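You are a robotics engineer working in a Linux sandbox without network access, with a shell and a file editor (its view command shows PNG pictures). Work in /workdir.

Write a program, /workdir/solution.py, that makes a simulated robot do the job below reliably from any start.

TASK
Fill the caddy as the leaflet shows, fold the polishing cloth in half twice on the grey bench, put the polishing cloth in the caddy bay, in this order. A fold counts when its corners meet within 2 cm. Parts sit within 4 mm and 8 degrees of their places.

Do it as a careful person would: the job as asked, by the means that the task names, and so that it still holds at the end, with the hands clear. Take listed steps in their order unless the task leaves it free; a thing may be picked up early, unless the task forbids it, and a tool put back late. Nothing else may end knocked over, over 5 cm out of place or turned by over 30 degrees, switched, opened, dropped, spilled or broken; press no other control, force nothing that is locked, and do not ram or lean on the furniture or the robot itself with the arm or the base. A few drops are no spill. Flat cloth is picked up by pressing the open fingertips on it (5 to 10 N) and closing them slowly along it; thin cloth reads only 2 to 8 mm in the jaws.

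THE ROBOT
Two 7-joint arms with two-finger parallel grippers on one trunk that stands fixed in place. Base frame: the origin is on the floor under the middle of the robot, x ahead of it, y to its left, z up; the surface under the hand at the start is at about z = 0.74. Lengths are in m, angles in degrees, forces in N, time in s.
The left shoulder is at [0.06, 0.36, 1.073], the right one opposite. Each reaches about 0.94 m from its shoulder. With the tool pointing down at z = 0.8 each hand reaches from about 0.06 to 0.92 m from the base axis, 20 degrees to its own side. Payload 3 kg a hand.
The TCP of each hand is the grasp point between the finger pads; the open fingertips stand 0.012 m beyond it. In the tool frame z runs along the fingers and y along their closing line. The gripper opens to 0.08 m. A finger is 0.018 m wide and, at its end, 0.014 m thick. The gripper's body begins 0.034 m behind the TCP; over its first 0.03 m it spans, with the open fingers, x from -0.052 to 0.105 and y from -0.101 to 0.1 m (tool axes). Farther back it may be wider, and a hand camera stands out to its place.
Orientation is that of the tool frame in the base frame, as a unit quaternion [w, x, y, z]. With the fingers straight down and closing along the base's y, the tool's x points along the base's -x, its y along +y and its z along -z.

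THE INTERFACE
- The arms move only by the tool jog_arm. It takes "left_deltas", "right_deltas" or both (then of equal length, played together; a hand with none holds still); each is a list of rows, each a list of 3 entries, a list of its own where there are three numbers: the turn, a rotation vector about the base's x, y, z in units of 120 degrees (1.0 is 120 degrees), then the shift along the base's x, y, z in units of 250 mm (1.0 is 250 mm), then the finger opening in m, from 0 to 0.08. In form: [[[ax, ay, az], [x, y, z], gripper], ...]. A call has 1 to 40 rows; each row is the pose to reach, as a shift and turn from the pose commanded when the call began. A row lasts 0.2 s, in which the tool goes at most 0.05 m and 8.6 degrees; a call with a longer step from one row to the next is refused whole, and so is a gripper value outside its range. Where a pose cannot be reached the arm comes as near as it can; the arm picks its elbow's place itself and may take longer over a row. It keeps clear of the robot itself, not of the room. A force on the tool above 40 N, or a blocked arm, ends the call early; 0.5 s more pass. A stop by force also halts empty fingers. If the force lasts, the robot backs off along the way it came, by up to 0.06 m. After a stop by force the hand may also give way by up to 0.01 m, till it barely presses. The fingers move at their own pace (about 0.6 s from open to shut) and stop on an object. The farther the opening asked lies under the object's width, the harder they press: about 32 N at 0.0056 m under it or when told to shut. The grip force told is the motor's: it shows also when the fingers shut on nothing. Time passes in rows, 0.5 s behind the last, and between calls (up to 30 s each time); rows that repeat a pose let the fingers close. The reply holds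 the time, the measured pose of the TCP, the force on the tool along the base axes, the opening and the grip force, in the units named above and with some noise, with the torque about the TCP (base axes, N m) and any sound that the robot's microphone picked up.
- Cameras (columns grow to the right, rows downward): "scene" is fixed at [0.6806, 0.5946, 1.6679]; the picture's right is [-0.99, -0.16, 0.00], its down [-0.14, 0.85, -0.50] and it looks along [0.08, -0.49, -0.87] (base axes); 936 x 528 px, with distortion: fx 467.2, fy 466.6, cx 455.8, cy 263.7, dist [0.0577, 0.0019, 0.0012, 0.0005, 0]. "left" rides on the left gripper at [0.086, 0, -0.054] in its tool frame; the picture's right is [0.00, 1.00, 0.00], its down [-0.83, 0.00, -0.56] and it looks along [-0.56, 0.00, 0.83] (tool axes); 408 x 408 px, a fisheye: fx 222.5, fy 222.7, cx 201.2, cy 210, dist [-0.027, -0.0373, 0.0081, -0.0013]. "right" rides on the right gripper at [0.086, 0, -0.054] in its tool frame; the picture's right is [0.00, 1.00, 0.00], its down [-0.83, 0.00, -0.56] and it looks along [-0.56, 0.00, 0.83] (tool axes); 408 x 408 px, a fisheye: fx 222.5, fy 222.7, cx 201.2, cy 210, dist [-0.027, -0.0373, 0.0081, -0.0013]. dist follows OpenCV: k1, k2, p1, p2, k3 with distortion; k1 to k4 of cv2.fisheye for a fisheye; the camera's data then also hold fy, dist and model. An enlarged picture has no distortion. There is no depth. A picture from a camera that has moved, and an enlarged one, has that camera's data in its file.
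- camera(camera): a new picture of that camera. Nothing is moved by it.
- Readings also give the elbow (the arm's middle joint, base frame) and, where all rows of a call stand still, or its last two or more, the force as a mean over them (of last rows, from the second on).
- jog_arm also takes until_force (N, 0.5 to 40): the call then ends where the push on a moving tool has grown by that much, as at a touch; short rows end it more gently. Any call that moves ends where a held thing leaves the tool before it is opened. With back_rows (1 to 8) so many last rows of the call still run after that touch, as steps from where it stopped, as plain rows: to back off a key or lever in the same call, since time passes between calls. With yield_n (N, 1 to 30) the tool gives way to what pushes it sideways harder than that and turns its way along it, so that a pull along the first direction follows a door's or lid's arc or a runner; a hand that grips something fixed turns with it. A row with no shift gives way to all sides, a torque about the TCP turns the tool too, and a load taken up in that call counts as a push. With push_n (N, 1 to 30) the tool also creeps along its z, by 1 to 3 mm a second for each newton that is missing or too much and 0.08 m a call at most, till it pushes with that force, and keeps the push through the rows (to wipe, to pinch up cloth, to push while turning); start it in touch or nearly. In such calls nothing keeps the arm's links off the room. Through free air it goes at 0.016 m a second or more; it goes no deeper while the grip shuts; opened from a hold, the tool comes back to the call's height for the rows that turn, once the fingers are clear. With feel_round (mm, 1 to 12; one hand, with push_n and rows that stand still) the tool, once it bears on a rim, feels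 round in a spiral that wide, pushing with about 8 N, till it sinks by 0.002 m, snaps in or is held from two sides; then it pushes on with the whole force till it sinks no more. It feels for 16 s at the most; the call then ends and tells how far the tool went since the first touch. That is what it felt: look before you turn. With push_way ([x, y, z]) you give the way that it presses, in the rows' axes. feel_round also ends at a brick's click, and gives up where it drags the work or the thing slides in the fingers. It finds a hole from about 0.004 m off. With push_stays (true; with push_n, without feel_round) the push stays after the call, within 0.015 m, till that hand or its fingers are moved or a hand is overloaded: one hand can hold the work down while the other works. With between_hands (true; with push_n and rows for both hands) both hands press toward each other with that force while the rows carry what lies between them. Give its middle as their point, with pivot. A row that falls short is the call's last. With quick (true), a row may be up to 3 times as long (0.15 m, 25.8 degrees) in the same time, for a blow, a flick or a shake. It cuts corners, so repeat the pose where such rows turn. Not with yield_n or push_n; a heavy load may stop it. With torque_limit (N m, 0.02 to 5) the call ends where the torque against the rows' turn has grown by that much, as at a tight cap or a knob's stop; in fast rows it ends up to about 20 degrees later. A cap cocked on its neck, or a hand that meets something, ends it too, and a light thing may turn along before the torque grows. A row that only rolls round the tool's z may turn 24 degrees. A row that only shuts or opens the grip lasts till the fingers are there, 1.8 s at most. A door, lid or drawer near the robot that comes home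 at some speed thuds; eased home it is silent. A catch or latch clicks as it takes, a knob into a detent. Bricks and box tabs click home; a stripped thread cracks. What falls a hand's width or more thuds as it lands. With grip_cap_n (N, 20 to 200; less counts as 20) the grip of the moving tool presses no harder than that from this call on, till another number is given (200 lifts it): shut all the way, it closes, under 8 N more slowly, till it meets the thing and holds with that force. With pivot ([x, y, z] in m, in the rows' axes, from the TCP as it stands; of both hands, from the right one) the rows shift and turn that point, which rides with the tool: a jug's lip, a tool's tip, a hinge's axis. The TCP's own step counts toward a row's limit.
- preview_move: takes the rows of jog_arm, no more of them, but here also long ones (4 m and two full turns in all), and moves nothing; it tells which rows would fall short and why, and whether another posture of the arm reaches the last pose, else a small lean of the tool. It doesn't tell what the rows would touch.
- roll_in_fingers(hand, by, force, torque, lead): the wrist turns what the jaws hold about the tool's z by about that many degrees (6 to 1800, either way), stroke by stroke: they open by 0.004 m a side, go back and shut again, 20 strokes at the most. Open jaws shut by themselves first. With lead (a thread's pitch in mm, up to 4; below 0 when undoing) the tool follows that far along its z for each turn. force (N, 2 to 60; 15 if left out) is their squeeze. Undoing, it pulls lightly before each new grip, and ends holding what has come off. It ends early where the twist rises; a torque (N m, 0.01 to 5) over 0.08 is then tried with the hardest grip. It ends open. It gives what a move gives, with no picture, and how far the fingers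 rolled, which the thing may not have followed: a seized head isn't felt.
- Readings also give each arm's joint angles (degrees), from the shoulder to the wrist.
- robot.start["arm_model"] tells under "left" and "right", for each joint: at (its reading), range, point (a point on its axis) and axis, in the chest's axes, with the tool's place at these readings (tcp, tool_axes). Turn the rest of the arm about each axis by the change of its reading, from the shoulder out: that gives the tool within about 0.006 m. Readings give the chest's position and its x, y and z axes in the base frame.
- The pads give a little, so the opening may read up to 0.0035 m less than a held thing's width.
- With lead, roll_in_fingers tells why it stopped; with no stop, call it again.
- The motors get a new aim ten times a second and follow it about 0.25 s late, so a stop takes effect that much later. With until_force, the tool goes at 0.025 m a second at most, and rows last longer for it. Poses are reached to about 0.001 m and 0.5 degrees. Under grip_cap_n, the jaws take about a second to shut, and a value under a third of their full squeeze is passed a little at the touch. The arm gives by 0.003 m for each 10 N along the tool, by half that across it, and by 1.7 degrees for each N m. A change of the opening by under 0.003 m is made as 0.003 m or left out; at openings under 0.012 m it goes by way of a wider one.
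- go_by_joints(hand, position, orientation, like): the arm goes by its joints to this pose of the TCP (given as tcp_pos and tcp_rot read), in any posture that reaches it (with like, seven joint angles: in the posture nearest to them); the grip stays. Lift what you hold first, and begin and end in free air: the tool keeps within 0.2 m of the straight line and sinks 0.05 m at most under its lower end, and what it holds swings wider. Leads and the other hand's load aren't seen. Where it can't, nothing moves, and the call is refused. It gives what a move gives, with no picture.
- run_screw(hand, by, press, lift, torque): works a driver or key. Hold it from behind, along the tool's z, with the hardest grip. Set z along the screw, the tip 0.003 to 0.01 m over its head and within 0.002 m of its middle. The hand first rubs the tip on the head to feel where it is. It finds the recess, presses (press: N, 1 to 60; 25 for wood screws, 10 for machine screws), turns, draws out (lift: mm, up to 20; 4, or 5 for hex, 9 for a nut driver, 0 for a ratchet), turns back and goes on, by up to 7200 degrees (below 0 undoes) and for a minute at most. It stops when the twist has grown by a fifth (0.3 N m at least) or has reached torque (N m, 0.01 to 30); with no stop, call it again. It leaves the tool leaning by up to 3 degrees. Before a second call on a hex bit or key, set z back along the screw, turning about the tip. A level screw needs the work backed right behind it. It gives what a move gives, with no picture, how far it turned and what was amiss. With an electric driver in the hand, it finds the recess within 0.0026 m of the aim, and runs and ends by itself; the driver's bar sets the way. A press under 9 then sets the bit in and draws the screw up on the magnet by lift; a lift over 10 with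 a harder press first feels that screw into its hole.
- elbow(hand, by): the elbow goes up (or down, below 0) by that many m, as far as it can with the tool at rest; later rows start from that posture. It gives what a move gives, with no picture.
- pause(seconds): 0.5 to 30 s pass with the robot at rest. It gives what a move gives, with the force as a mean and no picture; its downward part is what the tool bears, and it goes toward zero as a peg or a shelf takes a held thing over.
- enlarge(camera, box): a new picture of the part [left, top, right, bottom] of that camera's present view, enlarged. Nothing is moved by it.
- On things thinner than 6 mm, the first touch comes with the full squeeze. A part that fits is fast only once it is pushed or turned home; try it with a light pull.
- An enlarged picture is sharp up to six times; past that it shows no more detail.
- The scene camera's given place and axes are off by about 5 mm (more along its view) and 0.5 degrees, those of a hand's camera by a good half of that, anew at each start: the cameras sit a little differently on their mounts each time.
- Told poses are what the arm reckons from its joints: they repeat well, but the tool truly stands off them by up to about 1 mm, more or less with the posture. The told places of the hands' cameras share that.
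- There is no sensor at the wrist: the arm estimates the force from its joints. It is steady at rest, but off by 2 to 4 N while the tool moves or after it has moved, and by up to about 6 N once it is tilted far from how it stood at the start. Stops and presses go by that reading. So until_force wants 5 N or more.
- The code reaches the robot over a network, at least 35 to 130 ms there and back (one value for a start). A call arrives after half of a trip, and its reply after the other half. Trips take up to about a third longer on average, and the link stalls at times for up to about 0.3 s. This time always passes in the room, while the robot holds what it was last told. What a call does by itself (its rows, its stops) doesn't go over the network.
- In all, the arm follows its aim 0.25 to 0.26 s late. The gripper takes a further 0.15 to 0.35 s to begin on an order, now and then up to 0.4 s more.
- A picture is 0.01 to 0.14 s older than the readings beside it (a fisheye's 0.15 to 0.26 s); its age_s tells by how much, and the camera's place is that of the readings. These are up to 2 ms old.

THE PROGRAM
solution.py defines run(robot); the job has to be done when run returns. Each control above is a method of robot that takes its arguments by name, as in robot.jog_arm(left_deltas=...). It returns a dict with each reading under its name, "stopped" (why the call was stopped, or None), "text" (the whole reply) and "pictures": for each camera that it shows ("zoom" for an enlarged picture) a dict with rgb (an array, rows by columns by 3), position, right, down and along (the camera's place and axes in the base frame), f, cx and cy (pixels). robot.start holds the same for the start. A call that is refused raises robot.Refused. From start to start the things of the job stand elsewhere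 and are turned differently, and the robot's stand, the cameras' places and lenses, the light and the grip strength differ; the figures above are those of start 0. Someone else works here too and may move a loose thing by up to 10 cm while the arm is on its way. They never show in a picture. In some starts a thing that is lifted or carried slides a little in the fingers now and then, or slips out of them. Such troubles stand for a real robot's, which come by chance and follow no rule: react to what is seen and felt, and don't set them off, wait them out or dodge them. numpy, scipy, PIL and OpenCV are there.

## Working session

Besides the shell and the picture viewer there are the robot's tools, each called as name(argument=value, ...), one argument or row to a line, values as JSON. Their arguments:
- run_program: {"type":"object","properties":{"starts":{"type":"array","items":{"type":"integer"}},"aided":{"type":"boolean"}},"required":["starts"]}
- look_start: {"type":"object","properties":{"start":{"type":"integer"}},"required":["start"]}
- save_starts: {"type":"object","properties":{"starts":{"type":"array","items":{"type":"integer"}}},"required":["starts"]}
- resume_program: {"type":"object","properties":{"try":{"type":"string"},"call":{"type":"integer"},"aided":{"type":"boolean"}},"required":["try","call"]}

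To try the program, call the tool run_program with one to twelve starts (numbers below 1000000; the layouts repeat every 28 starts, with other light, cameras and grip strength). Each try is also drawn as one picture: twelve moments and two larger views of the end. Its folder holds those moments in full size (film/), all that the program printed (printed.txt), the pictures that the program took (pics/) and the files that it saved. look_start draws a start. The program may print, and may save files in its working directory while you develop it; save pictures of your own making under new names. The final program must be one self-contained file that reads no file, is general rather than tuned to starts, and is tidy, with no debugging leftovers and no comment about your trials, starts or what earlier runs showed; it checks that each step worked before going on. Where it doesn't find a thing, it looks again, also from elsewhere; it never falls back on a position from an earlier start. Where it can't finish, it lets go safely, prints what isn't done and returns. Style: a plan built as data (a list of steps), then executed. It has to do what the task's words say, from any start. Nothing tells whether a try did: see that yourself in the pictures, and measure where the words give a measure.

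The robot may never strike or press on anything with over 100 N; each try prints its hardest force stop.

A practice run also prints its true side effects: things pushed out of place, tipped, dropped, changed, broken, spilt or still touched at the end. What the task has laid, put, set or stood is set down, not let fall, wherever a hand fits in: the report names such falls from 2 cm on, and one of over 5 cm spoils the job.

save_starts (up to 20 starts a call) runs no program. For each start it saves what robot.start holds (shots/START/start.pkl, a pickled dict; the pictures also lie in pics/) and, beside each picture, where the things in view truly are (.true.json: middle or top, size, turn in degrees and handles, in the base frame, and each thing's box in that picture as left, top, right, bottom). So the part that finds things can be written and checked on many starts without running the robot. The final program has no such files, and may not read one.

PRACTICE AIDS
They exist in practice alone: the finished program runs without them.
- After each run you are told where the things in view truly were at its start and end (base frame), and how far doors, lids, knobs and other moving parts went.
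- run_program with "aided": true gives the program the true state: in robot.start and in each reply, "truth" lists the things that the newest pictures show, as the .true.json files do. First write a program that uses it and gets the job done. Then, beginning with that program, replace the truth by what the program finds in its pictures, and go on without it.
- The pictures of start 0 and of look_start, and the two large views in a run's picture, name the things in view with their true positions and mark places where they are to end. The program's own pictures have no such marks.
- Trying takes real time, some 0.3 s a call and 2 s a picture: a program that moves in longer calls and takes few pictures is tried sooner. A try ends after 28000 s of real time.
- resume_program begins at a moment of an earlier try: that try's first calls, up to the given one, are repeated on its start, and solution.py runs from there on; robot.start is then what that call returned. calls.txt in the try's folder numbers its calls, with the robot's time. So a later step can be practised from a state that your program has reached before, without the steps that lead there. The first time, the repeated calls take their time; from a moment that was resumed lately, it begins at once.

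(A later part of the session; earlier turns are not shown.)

View /workdir/out/a.png

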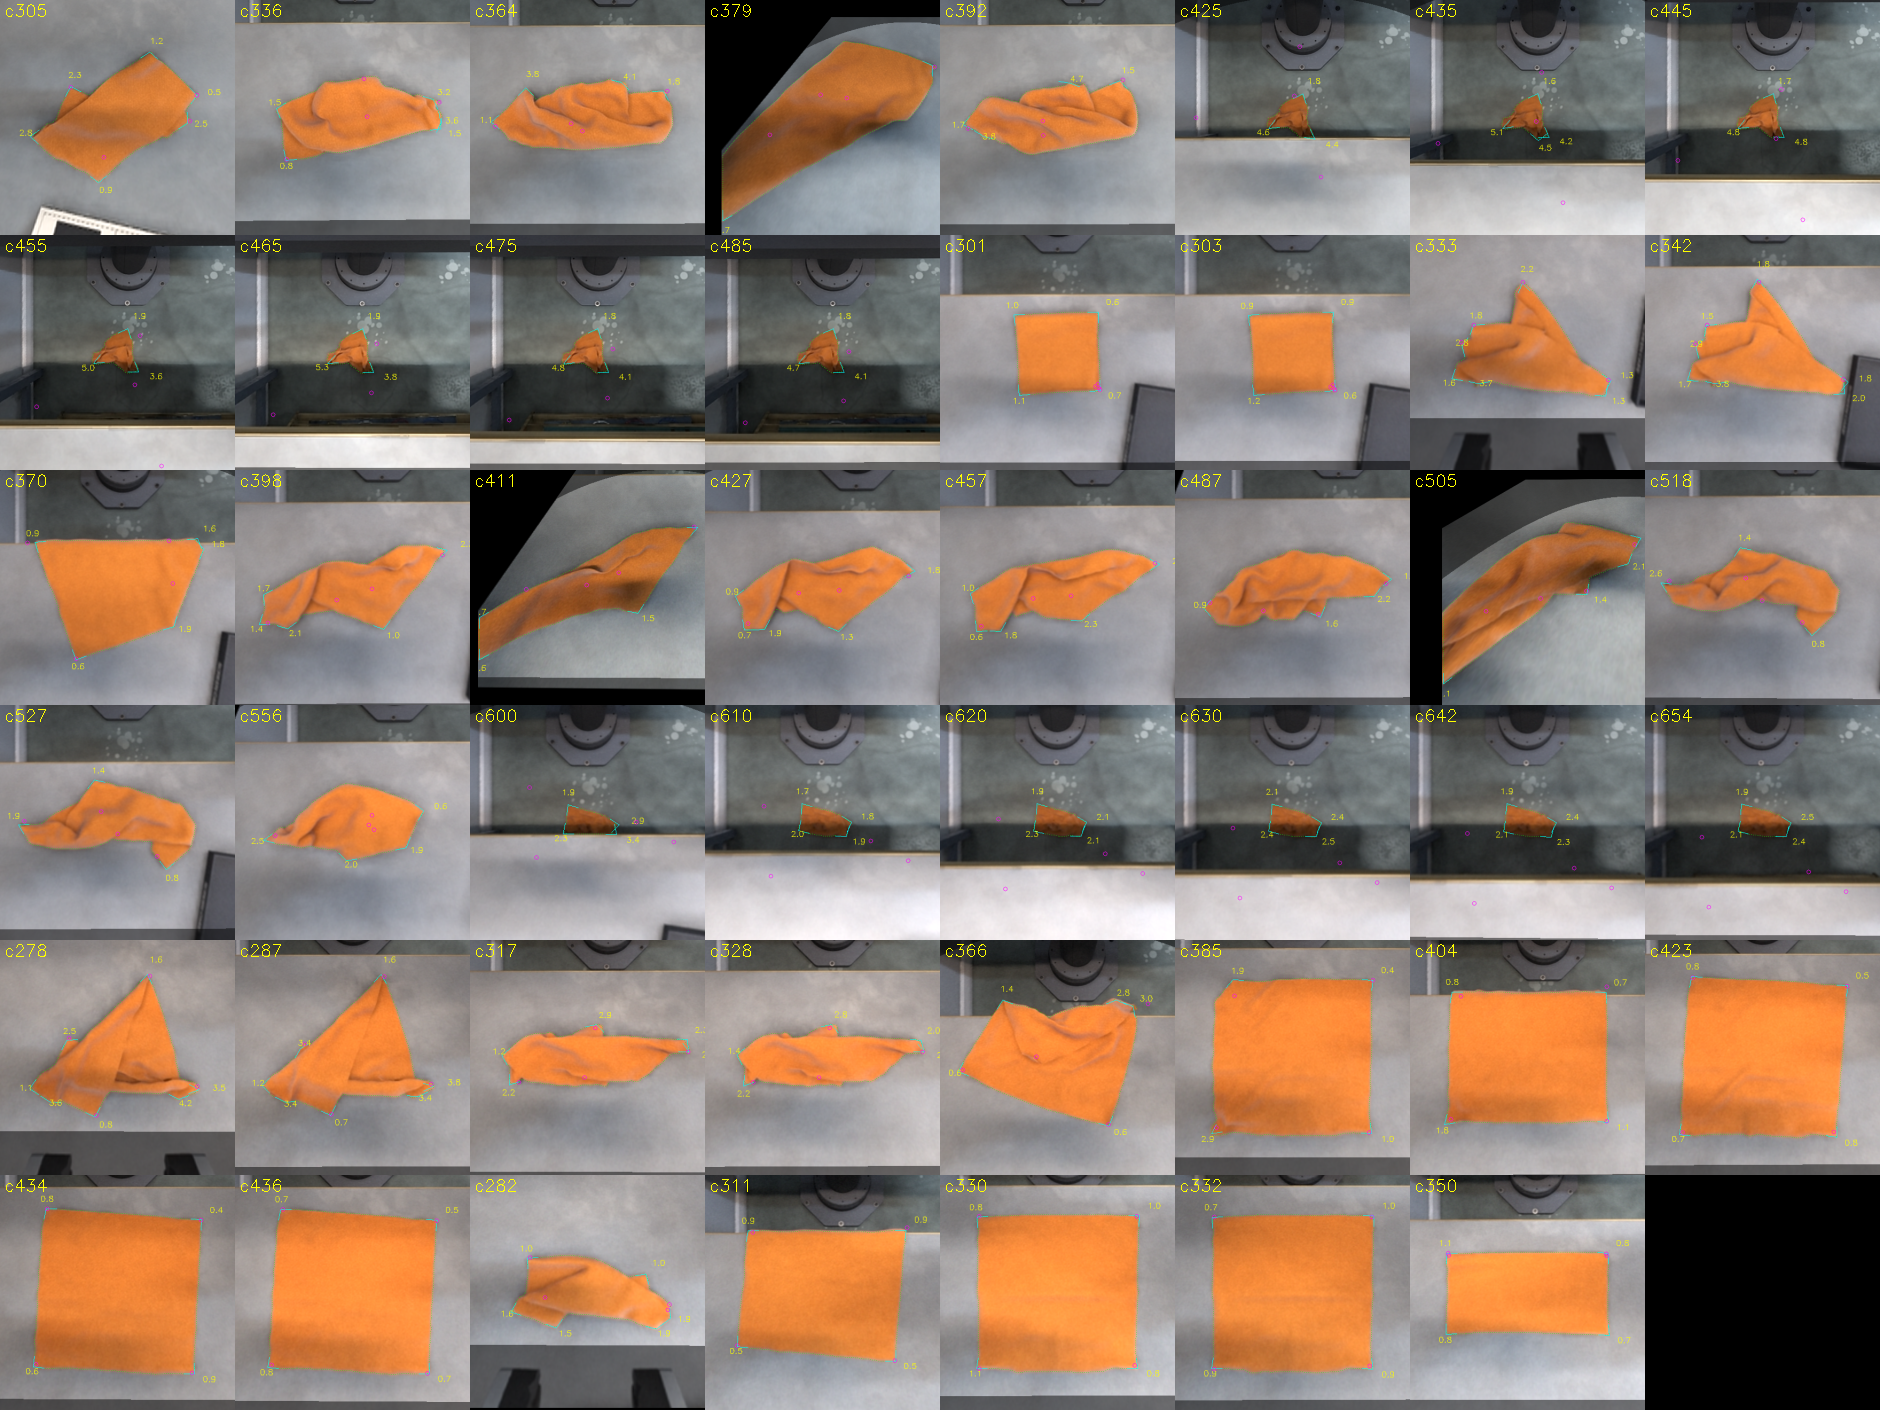

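```bash
cd /workdir; wc -l src/*.py; cat src/a_base.py src/b_see.py
```

```text
  227 src/a_base.py
  317 src/b_see.py
   99 src/c_cloth.py
  142 src/d_rig.py
  315 src/e_parts.py
  468 src/f_fold.py
   65 src/g_plan.py
 1633 total
"""Fill the care caddy, fold the polishing cloth in half twice and lay it in the caddy's bay.

Lengths are in metres and angles in degrees, in the robot's base frame.
"""
from collections import Counter
from contextlib import suppress
from dataclasses import dataclass, replace
from functools import partial
from typing import Callable

import cv2
import numpy as np
from scipy import ndimage
from scipy.optimize import least_squares
from scipy.spatial.transform import Rotation

HANDS = ("left", "right")
SIDE = {"left": 1, "right": -1}
SHOULDER = {hand: np.array([0.06, 0.36 * SIDE[hand], 1.073]) for hand in HANDS}
FINGERS_DOWN = np.diag([-1.0, 1.0, -1.0])
CAMERA_IN_TOOL = np.array([0.086, 0.0, -0.054])
FULL_STRETCH = 0.70
UP = np.array([0.0, 0.0, 1.0])
# Points on the underside of the hand's body, its camera and its open fingers, in the tool frame.
HAND_SHAPE = np.array([[x, y, -0.034] for x in (-0.03, 0, 0.03) for y in np.linspace(-0.1, 0.1, 11)]
                      + [[x, y, -0.034] for x in (-0.052, 0.065, 0.085, 0.105) for y in (-0.022, 0, 0.022)]
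                      + [[0, y, 0.012] for y in (-0.045, 0.045)])

BENCH = 0.74
CLEAR_HEIGHT = BENCH + 0.135
CADDY_TOP = BENCH + 0.024
CADDY_FLOOR = BENCH + 0.004
CADDY_SIZE = np.array([0.2, 0.256])
SOCKET_ROW = 0.098
BAY_OFFSET = -0.028
BAY_SIDE = 0.192
CLOTH_SIDE = 0.29
CLOTH_HUE = (23, 14)
TOUCH = BENCH + 0.014


@dataclass(frozen=True)
class Part:
    """A round part and the socket that the leaflet shows it in."""
    name: str
    hue: tuple            # middle and half width of its colour
    bands: tuple          # from the foot up: top height, radius, whether it has that colour
    grip_height: float
    socket: float         # place along the row of sockets
    socket_radius: float

    @property
    def radius(self):
        return self.bands[0][1]

    @property
    def height(self):
        return self.bands[-1][0]

    @property
    def colour_middle(self):
        tops, _, coloured = np.transpose(self.bands)
        spans = np.diff(tops, prepend=0)
        return np.average(tops - spans / 2, weights=spans * coloured)


SPRAY = Part("pocket spray", (208, 22), ((0.026, 0.016, True), (0.059, 0.016, False), (0.067, 0.016, True),
                                         (0.074, 0.012, True), (0.085, 0.0095, False), (0.098, 0.0065, False)),
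             0.066, -0.0655, 0.017)
SWABS = Part("swab tube", (130, 30), ((0.026, 0.0105, False), (0.072, 0.0105, True)), 0.066, 0.0045, 0.0115)
BRUSH = Part("dusting brush", (358, 11), ((0.047, 0.012, True), (0.062, 0.0115, False), (0.083, 0.013, False)),
             0.054, 0.0685, 0.0135)
PARTS = (SPRAY, SWABS, BRUSH)


class Setback(Exception):
    """An attempt went wrong; the step looks again and has another go."""


class Undone(Setback):
    """The cloth is not as the step needs it or should have left it, and has to be spread out again."""


class Unfinished(Exception):
    """A step cannot be completed."""


# ---------------------------------------------------------------- geometry

def length(v):
    return np.linalg.norm(v, axis=-1)


def unit(v):
    return np.asarray(v, float) / max(length(v), 1e-9)


def heading(angle):
    return np.stack([np.cos(np.radians(angle)), np.sin(np.radians(angle))], -1)


def angle_of(v):
    return np.degrees(np.arctan2(v[1], v[0]))


def wrap(angle):
    return (angle + 180) % 360 - 180


def at(xy, z):
    xy = np.asarray(xy, float)[..., :2]
    return np.concatenate([xy, np.full(xy.shape[:-1] + (1,), float(z))], -1)


def ring(centre, radius):
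    return centre + radius * at(heading(np.arange(0, 360, 45)), 0)


def cast(eye, points, z):
    """Where the lines of sight from eye through the points meet the level z."""
    rays = points - eye
    return (eye + rays * (z - eye[2]) / rays[..., 2:])[..., :2]


def lean_matrix(lean):
    return Rotation.from_rotvec([lean[1], -lean[0], 0], degrees=True).as_matrix()


class Pose:
    """A hand: TCP, yaw (0: camera toward the robot), lean (the way the fingers point) and opening."""

    def __init__(self, p, yaw=0.0, lean=(0, 0), grip=0.08):
        self.p, self.yaw, self.lean, self.grip = np.array(p, float), float(yaw), np.array(lean, float), float(grip)

    @classmethod
    def from_axes(cls, p, axes, near_yaw, grip):
        lean = unit(axes[:2, 2]) * np.degrees(np.arccos(np.clip(-axes[2, 2], -1, 1)))
        yaw = angle_of((lean_matrix(lean).T @ axes @ FINGERS_DOWN)[:, 0])
        return cls(p, near_yaw + wrap(yaw - near_yaw), lean, grip)

    @classmethod
    def pitched(cls, p, yaw, pitch, grip=0.08):
        """Leaning about the closing line; a positive pitch points the fingers away from the camera's side."""
        return cls(p, yaw, heading(yaw) * pitch, grip)

    @property
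    def axes(self):
        return lean_matrix(self.lean) @ Rotation.from_euler("z", self.yaw, degrees=True).as_matrix() @ FINGERS_DOWN

    def but(self, **changes):
        return Pose(**{**vars(self), **changes})

    def tipped(self, lean):
        return Pose.from_axes(self.p, lean_matrix(lean) @ self.axes, self.yaw, self.grip)

    def shifted(self, shift):
        return self.but(p=self.p + shift)

    def up(self, rise):
        return self.shifted([0, 0, rise])

    def level(self, z):
        return self.but(p=at(self.p, z))

    def turn_to(self, other):
        return abs(other.yaw - self.yaw) + length(other.lean - self.lean)

    def toward(self, goal, share):
        return Pose(self.p + (goal.p - self.p) * share, self.yaw + (goal.yaw - self.yaw) * share,
                    self.lean + (goal.lean - self.lean) * share, goal.grip)


def other_hand(hand):
    return HANDS[hand == "left"]


def azimuth(hand, xy):
    return angle_of(np.asarray(xy)[:2] - SHOULDER[hand][:2])


def reaches(hand, pose):
    along = pose.axes[:, 2]
    span = SHOULDER[hand] - (pose.p - 0.207 * along)
    stretch = length(span - 0.088 * unit(span - along * (span @ along)))
    twist = SIDE[hand] * (pose.yaw - azimuth(hand, pose.p))
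    return stretch <= FULL_STRETCH and -200 <= twist <= 110


def wrist_yaw(hand, xy, yaw):
    """The same yaw, give or take full turns, as near to the middle of the wrist's range as it can be."""
    middle = azimuth(hand, xy) - 45 * SIDE[hand]
    return middle + wrap(yaw - middle)


def least_pitch(hand, points, yaw):
    """The smallest pitch with which the hand reaches all points, or None."""
    for pitch in sorted(range(-20, 36), key=abs):
        if all(reaches(hand, Pose.pitched(p, yaw, pitch)) for p in points):
            return pitch
    return None


def within_reach(hand, pose):
    """The pose, leaning outward as far as the arm needs."""
    outward = heading(azimuth(hand, pose.p))
    leaning = [pose.but(lean=pose.lean + outward * extra) for extra in range(0, 61, 2)]
    return next((option for option in leaning if reaches(hand, option)), pose)


def over_bench(hand, pose):
    """The pose within reach, raised so far that the leaning hand's body clears the bench."""
    pose = within_reach(hand, pose)
    body = np.array([[x, y, -0.034] for x in (-0.052, 0.105) for y in (-0.101, 0.101)])
    return pose.up(max(0, BENCH + 0.006 - (pose.p + body @ pose.axes.T)[:, 2].min()))


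def viewpoint(hand, target, distance, yaw=0.0, pitch=0.0, grip=0.08):
    """A pose whose camera has the target a little above the middle of its picture, clear of the fingers."""
    for extra in range(0, 41, 4):
        pose = Pose.pitched([0, 0, 0], yaw, pitch + extra, grip)
        sight = pose.axes @ unit([-0.36, 0, 0.93])
        pose = pose.but(p=np.asarray(target) - sight * distance - pose.axes @ CAMERA_IN_TOOL)
        if reaches(hand, pose):
            break
    return pose


# ---------------------------------------------------------------- pictures

class Picture:
    """A hand camera's picture, corrected by the measured error of the camera's mount."""

    def __init__(self, data, tool, mount):
        self.data, self.tool = data, tool
        self.eye = data["position"] + tool @ mount[:3]
        turn = Rotation.from_rotvec(tool @ mount[3:]).as_matrix()
        self.axes = np.array([data["right"], data["down"], data["along"]]) @ turn.T

    def pixels(self, points):
        local = (points - self.eye) @ self.axes.T
        across = np.maximum(length(local[..., :2]), 1e-9)
        off_axis = np.minimum(np.arctan2(across, local[..., 2]), 1.3)
        if self.data.get("model") == "fisheye":
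            radius = off_axis * np.polyval([*self.data["dist"][::-1], 1], off_axis ** 2)
        else:
            radius = np.tan(off_axis)
        focal = [self.data["f"], self.data.get("fy", self.data["f"])]
        return local[..., :2] * (radius / across)[..., None] * focal + [self.data["cx"], self.data["cy"]]

    def shows(self, points):
        """Whether the points lie in the picture, on the side that the fingers leave free."""
        uv = self.pixels(points)
        inside = (uv > 1).all(-1) & (uv < np.array(self.data["rgb"].shape[1::-1]) - 2).all(-1)
        ray = (points - self.eye) @ self.tool
        ray = ray / length(ray)[..., None]
        return inside & (ray @ [-0.56, 0, 0.83] > 0.56) & (-ray[..., 0] < 1.05 * ray[..., 2])


class Map:
    """A picture redrawn on a level plane, with rows along x and columns along y."""

    def __init__(self, picture, middle, half, z, cell):
        self.eye, self.z, self.cell = picture.eye, z, cell
        self.low = np.asarray(middle, float)[:2] - half
        counts = np.round(2 * np.ones(2) * half / cell).astype(int) + 1
        self.xy = self.low + cell * np.moveaxis(np.indices(counts), 0, -1)
        points = at(self.xy, z)
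        uv = picture.pixels(points).astype(np.float32)
        self.rgb = cv2.remap(picture.data["rgb"].astype(np.float32), uv[..., 0], uv[..., 1], cv2.INTER_LINEAR)
        self.seen = picture.shows(points)
        self.light = np.log(self.rgb.mean(-1) + 6)

    def index(self, xy):
        return (xy - self.low) / self.cell

    def sample(self, layer, xy):
        return ndimage.map_coordinates(layer, np.moveaxis(self.index(xy), -1, 0), order=1, mode="nearest")

    def filled(self, outline):
        """A mask of the convex shape with this outline."""
        mask = np.zeros(self.seen.shape, np.uint8)
        hull = cv2.convexHull(np.round(16 * self.index(outline)[:, ::-1]).astype(np.int32))
        return cv2.fillConvexPoly(mask, hull, 1, shift=4).astype(bool)

    def coloured(self, hue, saturation=0.28, darkest=0.1):
        """A mask of the cells with this hue, once the colour cast of the grey bench is taken out."""
        lit = self.rgb[(self.rgb.min(-1) > 25) & (self.rgb.min(-1) > 0.65 * self.rgb.max(-1))]
        grey = np.median(lit, 0) if len(lit) > 50 else np.ones(3)
        hsv = cv2.cvtColor((self.rgb * grey.mean() / grey / 255).astype(np.float32), cv2.COLOR_RGB2HSV)
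        return (abs(wrap(hsv[..., 0] - hue[0])) < hue[1]) & (hsv[..., 1] > saturation) & (hsv[..., 2] > darkest)

    @property
    def cloth(self):
        """A mask of the cloth's orange, which turns yellow where the picture is too bright."""
        return self.coloured(CLOTH_HUE, 0.45, 0.04) | self.coloured((35, 20), 0.3) & (self.rgb[..., 0] > 240)


def blobs(mask):
    """The mask's connected parts, largest first."""
    labels, count = ndimage.label(mask)
    sizes = np.bincount(labels.ravel())[1:]
    return [labels == label + 1 for label in np.argsort(-sizes)[:min(count, 4)]]


def peak(values):
    """The place of the largest value, between the samples."""
    top = int(np.clip(np.argmax(values), 1, len(values) - 2))
    before, here, after = values[top - 1:top + 2]
    return top + np.clip(0.5 * (before - after) / min(before - 2 * here + after, -1e-9), -0.5, 0.5)


# ---------------------------------------------------------------- the bench's edge

def woodenness(view):
    return np.log(view.rgb[..., :2].mean(-1) + 6) - np.log(view.rgb[..., 2] + 6)


def find_front(picture):
    """The x of the bench's front edge, where a wooden rim runs between the floor and the grey top."""
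    view = Map(picture, (0.45, picture.eye[1]), (0.3, 0.16), BENCH, 0.001)
    cloth = ndimage.binary_dilation(ndimage.binary_opening(view.cloth, iterations=4), iterations=16)
    wood = np.ma.median(np.ma.array(woodenness(view), mask=cloth | ~view.seen), 1)
    rim = ndimage.gaussian_filter1d(wood.filled(0), 1.5)
    rim = rim - np.maximum(np.roll(rim, 8), np.roll(rim, -8))
    rim[~ndimage.binary_erosion((view.seen & ~cloth).mean(1) > 0.5, iterations=10)] = 0
    return view.low[0] + view.cell * (peak(rim) + 2) if rim.max() > 0.06 else None


def trace_front(picture, front, window):
    """Points on the border between the wooden rim and the grey top."""
    view = Map(picture, (front, picture.eye[1]), (window, 0.3), BENCH, 0.0004)
    fall = -ndimage.gaussian_filter1d(woodenness(view), 2, axis=0, order=1)
    points = []
    for first in range(0, fall.shape[1] - 40, 40):
        strip = np.s_[:, first:first + 40]
        if view.seen[strip].all():
            points.append([view.low[0] + view.cell * peak(fall[strip].mean(1)), view.xy[strip][..., 1].mean(), BENCH])
    return np.array(points).reshape(-1, 3)


def fit_mount(pictures, front):
    """The error of the camera's mount with which all pictures show the edge in one place, and that place."""
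    def misfit(guess):
        errors = [guess[1:] / np.repeat([0.003, 0.005], 3)]
        for picture, points in zip(pictures, traces):
            eye = picture.eye + picture.tool @ guess[1:4]
            rays = (points - picture.eye) @ Rotation.from_rotvec(picture.tool @ guess[4:]).as_matrix().T
            errors.append((cast(eye, eye + rays, BENCH)[:, 0] - guess[0]) / 0.001)
        return np.concatenate(errors)

    traces = [trace_front(picture, front, 0.03) for picture in pictures]
    fit = least_squares(misfit, np.r_[front, np.zeros(6)], loss="cauchy", x_scale=0.003)
    if min(map(len, traces)) < 3 or np.percentile(abs(fit.fun), 75) > 1.5:
        raise Setback("the views of the bench's edge do not agree")
    return fit.x[1:], fit.x[0]


# ---------------------------------------------------------------- the caddy

@dataclass(frozen=True)
class Caddy:
    centre: np.ndarray
    yaw: float

    def point(self, along, across):
        return self.centre + heading(self.yaw) * along + heading(self.yaw + 90) * across

    def socket(self, part):
        return self.point(part.socket, SOCKET_ROW)

    @property
    def bay(self):
        return self.point(0, BAY_OFFSET)

    def covers(self, xy, margin):
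        return (abs(heading([self.yaw, self.yaw + 90]) @ (xy - self.centre)) < CADDY_SIZE / 2 + margin).all()

    def border(self, grow=0.0):
        """Points all round the outer rim, or that far outside it."""
        half = CADDY_SIZE / 2 + grow
        run = np.linspace(-0.9, 0.9, 16)[:, None] * CADDY_SIZE / 2
        return np.array([self.point(*(np.where(np.arange(2) == axis, sign * half, spot)))
                         for axis in (0, 1) for sign in (-1, 1) for spot in run])


def rim_contrast(view, layer, centres, radius, angles=np.arange(0, 360, 10), width=0.001):
    """For each centre, by how much the layer rises outward across the circle, angle by angle."""
    outward = heading(angles)
    rim = np.asarray(centres)[..., None, :]
    return view.sample(layer, rim + outward * (radius + width)) - view.sample(layer, rim + outward * (radius - width))


def grid_around(centre, span, step):
    offsets = np.arange(-span, span + step / 2, step)
    return centre + np.stack(np.meshgrid(offsets, offsets), -1).reshape(-1, 2)


def best_place(score, guess, span, step):
    """The best place within span of the guess, and its score: first on a coarse grid, then on a fine one."""
    for reach, pitch in ((span, step), (step, step / 5)):
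        places = grid_around(guess, reach, pitch)
        scores = score(places)
        guess = places[np.argmax(scores)]
    return guess, scores.max()


def spot_caddy(picture, front):
    """A dark rectangle of the caddy's size on the bench, roughly placed and either way round."""
    view = Map(picture, (front + 0.3, 0.28), (0.3, 0.5), CADDY_TOP - 0.008, 0.004)
    weight = view.seen.astype(np.float32)
    radius = 44
    cells = (np.moveaxis(np.indices((2 * radius + 1,) * 2), 0, -1) - radius) * view.cell
    best, caddy = 0.3, None
    for yaw in range(0, 180, 3):
        outside = (abs(cells @ heading([yaw, yaw + 90]).T) - CADDY_SIZE / 2).max(-1)
        means = []
        for band in ((outside > 0.002) & (outside < 0.016), (outside > -0.016) & (outside < -0.002)):
            kernel = (band / band.sum()).astype(np.float32)
            share = cv2.filter2D(weight, -1, kernel, borderType=cv2.BORDER_CONSTANT)
            total = cv2.filter2D(view.light * weight, -1, kernel, borderType=cv2.BORDER_CONSTANT)
            means.append(np.where(share > 0.7, total / np.maximum(share, 0.1), np.nan))
        score = np.nan_to_num(means[0] - means[1])
        if score.max() > best:
            best, caddy = score.max(), Caddy(view.xy.reshape(-1, 2)[np.argmax(score)], yaw)
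    return caddy


def find_caddy(picture, front, earlier=None):
    """The caddy by its outline; which way round it stands shows in its empty sockets, or is known from earlier."""
    rough = spot_caddy(picture, front)
    if rough is None or picture.shows(at(rough.border(), CADDY_TOP)).mean() < 0.9:
        return None
    view = Map(picture, rough.centre, 0.21, CADDY_TOP, 0.001)
    options = []
    for yaw in rough.yaw + np.arange(-5, 5.1, 0.5):
        inner, outer = (Caddy(rough.centre, yaw).border(grow) for grow in (-0.002, 0.002))
        wall_shows = ((outer - inner) * (view.eye[:2] - outer)).sum(-1, keepdims=True) > 0
        inner, outer = (np.where(wall_shows, cast(view.eye, at(xy, BENCH), CADDY_TOP), xy) for xy in (inner, outer))

        def contrast(shifts):
            steps = view.sample(view.light, shifts[:, None] + outer) - view.sample(view.light, shifts[:, None] + inner)
            return np.tanh(2 * steps).mean(-1)

        shift, score = best_place(contrast, np.zeros(2), 0.014, 0.002)
        options.append((score, rough.centre + shift, yaw))
    score, centre, yaw = max(options, key=lambda option: option[0])
    if score < 0.3:
        return None

    def likelihood(caddy):
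        if earlier:
            return heading(caddy.yaw) @ heading(earlier.yaw)
        return sum(rim_contrast(view, view.light, grid_around(caddy.socket(part), 0.002, 0.001), part.socket_radius,
                                width=0.002).clip(-0.25, 0.25).mean(-1) for part in PARTS).max()

    return max((Caddy(centre, wrap(yaw + turn)) for turn in (0, 180)), key=likelihood)


def find_socket(picture, part, guess):
    """The middle of the part's socket near the guess, from the side of its rim that the part leaves in view."""
    view = Map(picture, guess, 0.035, CADDY_TOP, 0.00025)
    light = ndimage.gaussian_filter(view.light, 1.5)
    facing = angle_of(picture.eye[:2] - guess) + np.arange(-115, 116, 5)
    centre, score = best_place(lambda centres: rim_contrast(view, light, centres, part.socket_radius, facing, 0.0006)
                               .clip(-0.2, 0.2).mean(-1), guess, 0.008, 0.0005)
    return centre if score > 0.07 else None


# ---------------------------------------------------------------- the parts

@dataclass(frozen=True)
class Sighting:
    foot: np.ndarray
    axis: np.ndarray

    @property
    def upright(self):
        return self.axis[2] > 0.9

    def point(self, height):
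        return self.foot + self.axis * height


def silhouette(view, part, sighting, hidden=0.0):
    """Masks of where the part would show, above the height to which it is hidden, and of its colour there."""
    first = unit(np.cross(sighting.axis, [0.3, 0.5, 0.8]))
    circle = heading(np.arange(0, 360, 20)) @ np.array([first, np.cross(sighting.axis, first)])
    bands = zip([hidden] + [band[0] for band in part.bands], part.bands)
    eye_height = (view.eye - sighting.foot) @ sighting.axis
    whole, colour = np.zeros((2, *view.seen.shape), bool)
    for bottom, (top, radius, coloured) in sorted(bands, key=lambda b: -abs((b[0] + b[1][0]) / 2 - eye_height)):
        rings = [sighting.point(height) + circle * radius for height in (bottom, top)]
        band = view.filled(cast(view.eye, np.vstack(rings), view.z))
        whole[band], colour[band] = True, coloured
    return whole, colour


def match_part(view, mask, edges, part, sighting):
    """Slides the sighting onto the mask; gives its merit, how well the colours overlap, and the new sighting."""
    whole, colour = silhouette(view, part, sighting)
    for _ in range(3):
        if not colour.any():
            break
        sighting = replace(sighting, foot=sighting.foot + at(view.xy[mask].mean(0) - view.xy[colour].mean(0), 0))
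        whole, colour = silhouette(view, part, sighting)
    overlap = (colour & mask).sum() / (colour | mask).sum()
    plain_outline = whole & ~ndimage.binary_erosion(whole) & ~ndimage.binary_dilation(colour, iterations=4)
    return overlap + 0.2 * edges[plain_outline].sum() / (plain_outline.sum() + 1) + 0.06 * sighting.upright, overlap, sighting


def find_part(picture, part, front, floor=BENCH, may_stand=True):
    """The part, standing or lying, by the shape of its bands; None if the picture doesn't show it."""
    z = floor + 0.03
    wide = Map(picture, (front + 0.22, 0.05), (0.3, 0.68), z, 0.002)
    for blob in blobs(ndimage.binary_dilation(wide.coloured(part.hue), iterations=12)):
        middle = wide.xy[blob].mean(0)
        view = Map(picture, middle, 0.1, z, 0.001)
        mask = ndimage.binary_closing(ndimage.binary_opening(view.coloured(part.hue)), iterations=3)
        if mask.sum() < 150:
            continue
        edges = ndimage.maximum_filter(np.minimum(ndimage.gaussian_gradient_magnitude(view.light, 1.2) / 0.04, 1), 3)
        guesses = [Sighting(at(middle, floor), UP)] * may_stand + [
            Sighting(at(middle - way * 0.04, floor + part.radius), at(way, 0)) for way in heading(np.arange(0, 360, 6))]
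        _, overlap, sighting = max((match_part(view, mask, edges, part, guess) for guess in guesses), key=lambda m: m[0])
        if overlap > 0.6 and front < sighting.foot[0] < front + 0.5:
            return sighting
    return None


def find_foot(picture, part, guess):
    """The middle of a held part's foot near the guess, from the half of its rim that faces the camera."""
    view = Map(picture, guess, 0.04, guess[2], 0.00025)
    light = ndimage.gaussian_filter(np.log(view.rgb.max(-1) + 6), 1.5)
    facing = angle_of(picture.eye - guess) + np.arange(-75, 76, 5)
    centre, score = best_place(lambda centres: -rim_contrast(view, light, centres, part.radius, facing, 0.0006)
                               .clip(-0.5, 0.5).mean(-1), guess[:2], 0.014, 0.0005)
    return at(centre, guess[2]) if score > 0.2 else None


def stands_in(picture, part, socket):
    """Whether the part shows its colour where it would if it stood in the socket."""
    view = Map(picture, socket, 0.1, CADDY_TOP, 0.001)
    _, colour = silhouette(view, part, Sighting(at(socket, CADDY_FLOOR), UP), CADDY_TOP - CADDY_FLOOR)
    return view.coloured(part.hue)[colour].mean() > 0.55
```

```bash
cd /workdir; cat src/c_cloth.py src/d_rig.py
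```

```text
# ---------------------------------------------------------------- the cloth

@dataclass(frozen=True)
class Corner:
    """A bend of the cloth's outline."""
    tip: np.ndarray
    edges: np.ndarray     # the ways along the outline from the tip: counter-clockwise, then clockwise
    chords: np.ndarray    # how far the outline gets in these ways within 0.13 m, as a share of that
    flaw: float           # about 1 or less for a square, sharp and smooth corner


class Cloth:
    """The cloth as one picture shows it: its outline, counter-clockwise and a millimetre a step."""

    def __init__(self, view, mask):
        self.view, self.mask = view, mask
        self.whole = view.seen[ndimage.binary_dilation(mask, iterations=3)].all() and not (
            mask[[0, -1]].any() or mask[:, [0, -1]].any())
        self.area = mask.sum() * view.cell ** 2
        self.centre = view.xy[mask].mean(0)
        border = max(cv2.findContours(mask.astype(np.uint8), cv2.RETR_EXTERNAL, cv2.CHAIN_APPROX_NONE)[0], key=len)
        border = ndimage.gaussian_filter1d(view.low + view.cell * border[:, 0, ::-1], 1.5, axis=0, mode="wrap")
        run = np.r_[0, np.cumsum(length(np.diff(border, axis=0)))]
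        self.outline = np.stack([np.interp(np.arange(0, run[-1], 0.001), run, values) for values in border.T], -1)
        self.yaw = cv2.minAreaRect((1000 * self.outline).astype(np.float32))[2]
        smooth = ndimage.gaussian_filter(view.light, 1.5)
        self.relief = np.hypot(*np.gradient(smooth)) * ndimage.binary_erosion(mask, iterations=6)

    def corner(self, index):
        """The corner that the straight runs on both sides of this point of the outline make."""
        runs = [self.outline.take(index + sign * np.arange(6, 32), 0, mode="wrap") for sign in (1, -1)]
        edges = np.array([unit(np.polyfit(np.arange(len(run)), run, 1)[0]) for run in runs])
        middles = [run.mean(0) for run in runs]
        along = np.linalg.lstsq((edges * [[1], [-1]]).T, middles[1] - middles[0], rcond=None)[0]
        tip = middles[0] + along[0] * edges[0]
        angle = (angle_of(edges[1]) - angle_of(edges[0])) % 360
        crooked = max(np.std(run @ [-edge[1], edge[0]]) for run, edge in zip(runs, edges))
        blunt = length(self.outline - tip).min()
        relief = self.relief[length(self.view.xy - tip) < 0.04]
        flaw = length([(angle - 90) / 20, crooked / 0.001, blunt / 0.005, relief.max(initial=0) / 0.05])
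        chords = (self.outline.take([index + 130, index - 130], 0, mode="wrap") - self.outline[index]) / 0.13
        return Corner(tip if blunt < 0.008 else self.outline[index], edges, chords, flaw)

    def corners(self):
        """All sharp outward bends of the outline, those most like a true corner first."""
        ahead, behind = (np.roll(self.outline, shift, 0) - self.outline for shift in (-16, 16))
        bend = 180 - (angle_of(behind.T) - angle_of(ahead.T)) % 360
        tops = np.flatnonzero((bend > 45) & (bend == ndimage.maximum_filter1d(bend, 25, mode="wrap")))
        found = [self.corner(index) for index in tops if self.view.sample(self.view.seen * 1.0, self.outline[[index]]) > 0.5]
        return sorted(found, key=lambda corner: corner.flaw)

    def facing(self, way):
        """The heading of the side of the cloth's box that is nearest to this one."""
        return way + (self.yaw - way + 45) % 90 - 45

    def quad(self, way=0.0):
        """The four outermost corners, seen along the way: near left, near right, far right, far left."""
        return [self.corner(np.argmax(self.outline @ heading(self.facing(way) + turn))) for turn in (135, 225, 315, 45)]

    def tips(self, way=0.0):
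        return np.array([corner.tip for corner in self.quad(way)])

    def sides(self, way=0.0):
        """The lengths of the near, right, far and left side."""
        tips = self.tips(way)
        return length(tips - np.roll(tips, -1, 0))

    @property
    def is_flat(self):
        excess = self.sides() - CLOTH_SIDE
        return (self.area > 0.95 * CLOTH_SIDE ** 2 and -0.014 < excess.min() and excess.max() < 0.022
                and max(corner.flaw for corner in self.quad()) < 2.5)

    @property
    def skew(self):
        """By how much the diagonal from the near left corner is the longer one."""
        tips = self.tips()
        return length(tips[0] - tips[2]) - length(tips[1] - tips[3])


def cloth_mask(view, front):
    """Where the cloth shows; its pale sheen counts too, except by the wooden rim."""
    mask = view.cloth | view.coloured(CLOTH_HUE, 0.26) & (view.xy[..., 0] > front + 0.006)
    return ndimage.binary_closing(ndimage.binary_opening(mask & view.seen), iterations=2)


def find_cloth(picture, middle, front):
    view = Map(picture, middle, 0.32, BENCH + 0.002, 0.001)
    found = blobs(ndimage.binary_fill_holes(cloth_mask(view, front)))
    return Cloth(view, found[0]) if found and found[0].sum() > 2000 else None


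def lies_as_before(picture, cloth, spot, span, front):
    """Whether the picture shows the cloth around this spot where it was seen earlier."""
    view = Map(picture, spot, span, cloth.view.z, 0.001)
    changed = cloth_mask(view, front) != (cloth.view.sample(cloth.mask * 1.0, view.xy) > 0.5)
    return ndimage.binary_erosion(changed & view.seen & (view.xy[..., 0] > front), iterations=6).sum() < 60


# ---------------------------------------------------------------- the arms

class Rig:
    """The two arms and their cameras, driven by poses in the base frame."""

    def __init__(self, robot):
        self.robot, self.reading = robot, robot.start
        self.mount = {hand: np.zeros(6) for hand in HANDS}
        self.aim = {hand: Pose([0, 0, 0]) for hand in HANDS}
        self.aim = {hand: self.measured(hand) for hand in HANDS}

    def measured(self, hand):
        axes = Rotation.from_quat(np.roll(self.reading[hand + "_tcp_rot"], -1)).as_matrix()
        return Pose.from_axes(self.reading[hand + "_tcp_pos"], axes, self.aim[hand].yaw, self.aim[hand].grip)

    def width(self, hand):
        return self.reading[hand + "_grip_width"]

    def rows(self, paths, step, turn):
        """The paths cut into rows that are short enough, the hands in step."""
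        rows, now = {hand: [] for hand in paths}, self.aim
        for leg in range(max(map(len, paths.values()))):
            goal = {hand: path[min(leg, len(path) - 1)] for hand, path in paths.items()}
            count = 1 + int(max(max(length(goal[h].p - now[h].p) / step, now[h].turn_to(goal[h]) / turn) for h in paths))
            for hand in paths:
                rows[hand] += [now[hand].toward(goal[hand], (i + 1) / count) for i in range(count)]
            now = goal
        return rows

    def deltas(self, rows):
        def row(start, pose):
            turn = Rotation.from_matrix(pose.axes @ start.axes.T).as_rotvec(degrees=True)
            return [(turn / 120).tolist(), ((pose.p - start.p) / 0.25).tolist(), pose.grip]
        return {hand + "_deltas": [row(self.aim[hand], pose) for pose in poses] for hand, poses in rows.items()}

    def travel(self, paths, step=0.04, turn=8.0, rest=0, **options):
        """Takes each hand through its poses, then stays for some rows; gives the reason if it was stopped early."""
        paths = {hand: path if isinstance(path, list) else [path] for hand, path in paths.items()}
        paths = {hand: path + path[-1:] * rest for hand, path in paths.items()}
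        while all(paths.values()):
            rows = self.rows(paths, step, turn)
            count = min(next((i for i, pose in enumerate(poses) if i == 40 or self.aim[hand].turn_to(pose) > 150),
                             len(poses)) for hand, poses in rows.items())
            self.reading = self.robot.jog_arm(**self.deltas({h: rows[h][:count] for h in rows}), **options)
            for hand in rows:
                self.aim[hand] = rows[hand][count - 1]
                there = self.measured(hand)
                astray = length(there.p - self.aim[hand].p) > 0.003 or there.turn_to(self.aim[hand]) > 2
                if self.reading["stopped"] or astray or "push_n" in options:
                    self.aim[hand] = there
            if self.reading["stopped"]:
                return self.reading["stopped"]
            paths = {hand: poses[count:] for hand, poses in rows.items()}
        return None

    def move(self, paths, **options):
        """Like travel, where a stop means that something went wrong."""
        stopped = self.travel(paths, **options)
        if stopped:
            raise Setback(stopped)

    def feel(self, hand, goal, force=6):
        """Goes slowly toward the goal; true if the hand or its load touched something on the way."""
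        stopped = self.travel({hand: goal}, step=0.005, until_force=force)
        if stopped and "as much as was asked" not in stopped:
            raise Setback(stopped)
        return bool(stopped)

    def swing(self, hand, pose, flipped=False):
        """Takes the hand to the pose by its joints: elbow up, or elbow out with the wrist flipped to point outward."""
        side, turn = SIDE[hand], azimuth(hand, pose.p)
        twist = side * (pose.yaw - turn)
        like = ([-side * turn - 28, 30, 25, 140, -132, 35, twist + 120] if flipped
                else [-side * turn, 20, 0, 110, 0, 50, twist])
        try:
            self.reading = self.robot.go_by_joints(hand=hand, position=pose.p.tolist(), like=like, orientation=np.roll(
                Rotation.from_matrix(pose.axes).as_quat(), 1).tolist())
        except self.robot.Refused:
            return False
        self.aim[hand] = pose.but(grip=self.aim[hand].grip)
        self.aim[hand] = self.measured(hand)
        return not self.reading["stopped"]

    def glide(self, poses, clear, rest):
        """Takes the hands to their poses by a way that keeps each TCP at the clear height or above it."""
        low = [hand for hand in poses if self.aim[hand].p[2] < clear - 0.005]
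        if low:
            self.move({hand: self.aim[hand].level(clear) for hand in low})
        high = {hand: within_reach(hand, pose.level(max(pose.p[2], clear))) for hand, pose in poses.items()}
        for legs in range(1 + int(max(self.aim[hand].turn_to(high[hand]) for hand in poses) / 70), 0, -1):
            for hand in poses:
                _, _, upper_arm, _, forearm, *_ = self.reading[hand + "_joint angles"]
                if abs(forearm) > 100 or abs(upper_arm) > 40 and length((self.aim[hand].p - SHOULDER[hand])[:2]) > 0.45:
                    self.swing(hand, self.aim[hand])
            if legs > 1:
                self.move({hand: self.aim[hand].toward(high[hand], 1 / legs) for hand in poses})
        self.move({hand: [high[hand], pose] for hand, pose in poses.items()}, rest=rest)
        for hand in poses:
            self.tuck_elbow(hand)

    def tuck_elbow(self, hand):
        """Raises an elbow that stands out to the side, where a wall may be."""
        if SIDE[hand] * self.reading[hand + "_elbow"][1] > max(0.385, SIDE[hand] * self.aim[hand].p[1] + 0.03):
            with suppress(self.robot.Refused):
                self.reading = self.robot.elbow(hand=hand, by=0.05)

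    def park(self, *hands):
        poses = {hand: Pose([0.52, 0.33 * SIDE[hand], 1.0]) for hand in hands}
        away = {hand: pose for hand, pose in poses.items() if length(self.aim[hand].p - pose.p) > 0.01}
        if away:
            self.glide(away, CLEAR_HEIGHT, 0)

    def go(self, poses, clear=CLEAR_HEIGHT):
        """Like glide, once an empty hand that would be in the way is parked."""
        for idle in set(HANDS) - set(poses):
            way = np.linspace(self.aim[other_hand(idle)].p, poses[other_hand(idle)].p, 6)[1:]
            if self.aim[idle].grip > 0 and (SIDE[idle] * (self.aim[idle].p - way))[:, 1].min() < 0.3:
                self.park(idle)
        self.glide(poses, clear, 2)

    def press(self, hands, force, rows):
        """Lets the hands sink until they bear on what lies under them with that force."""
        self.move({hand: self.aim[hand] for hand in hands}, rest=rows - 1, push_n=force)

    def grip(self, hand, opening, **options):
        self.travel({hand: self.aim[hand].but(grip=opening)}, **options)

    def look(self, hand, around=None):
        """A picture from the hand; enlarged so as to hold the given points, if any."""
        pose, lens = self.measured(hand), self.robot.start["pictures"][hand]
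        if around is None:
            return Picture(self.robot.camera(camera=hand)["pictures"][hand], pose.axes, self.mount[hand])
        axes = np.array([[0, 1, 0], [-0.827, 0, -0.562], [-0.562, 0, 0.827]]) @ pose.axes.T
        place = dict(zip(("right", "down", "along"), axes), position=pose.p + pose.axes @ CAMERA_IN_TOOL)
        uv = Picture({**lens, **place}, pose.axes, self.mount[hand]).pixels(np.asarray(around))
        size = np.array(lens["rgb"].shape[1::-1])
        half = np.clip(np.ptp(uv, axis=0).max() / 2 + 6, 35, 155)
        middle = np.clip((uv.min(0) + uv.max(0)) / 2, half, size - half)
        box = [int(edge) for edge in (*(middle - half), *(middle + half))]
        return Picture(self.robot.enlarge(camera=hand, box=box)["pictures"]["zoom"], pose.axes, self.mount[hand])
```

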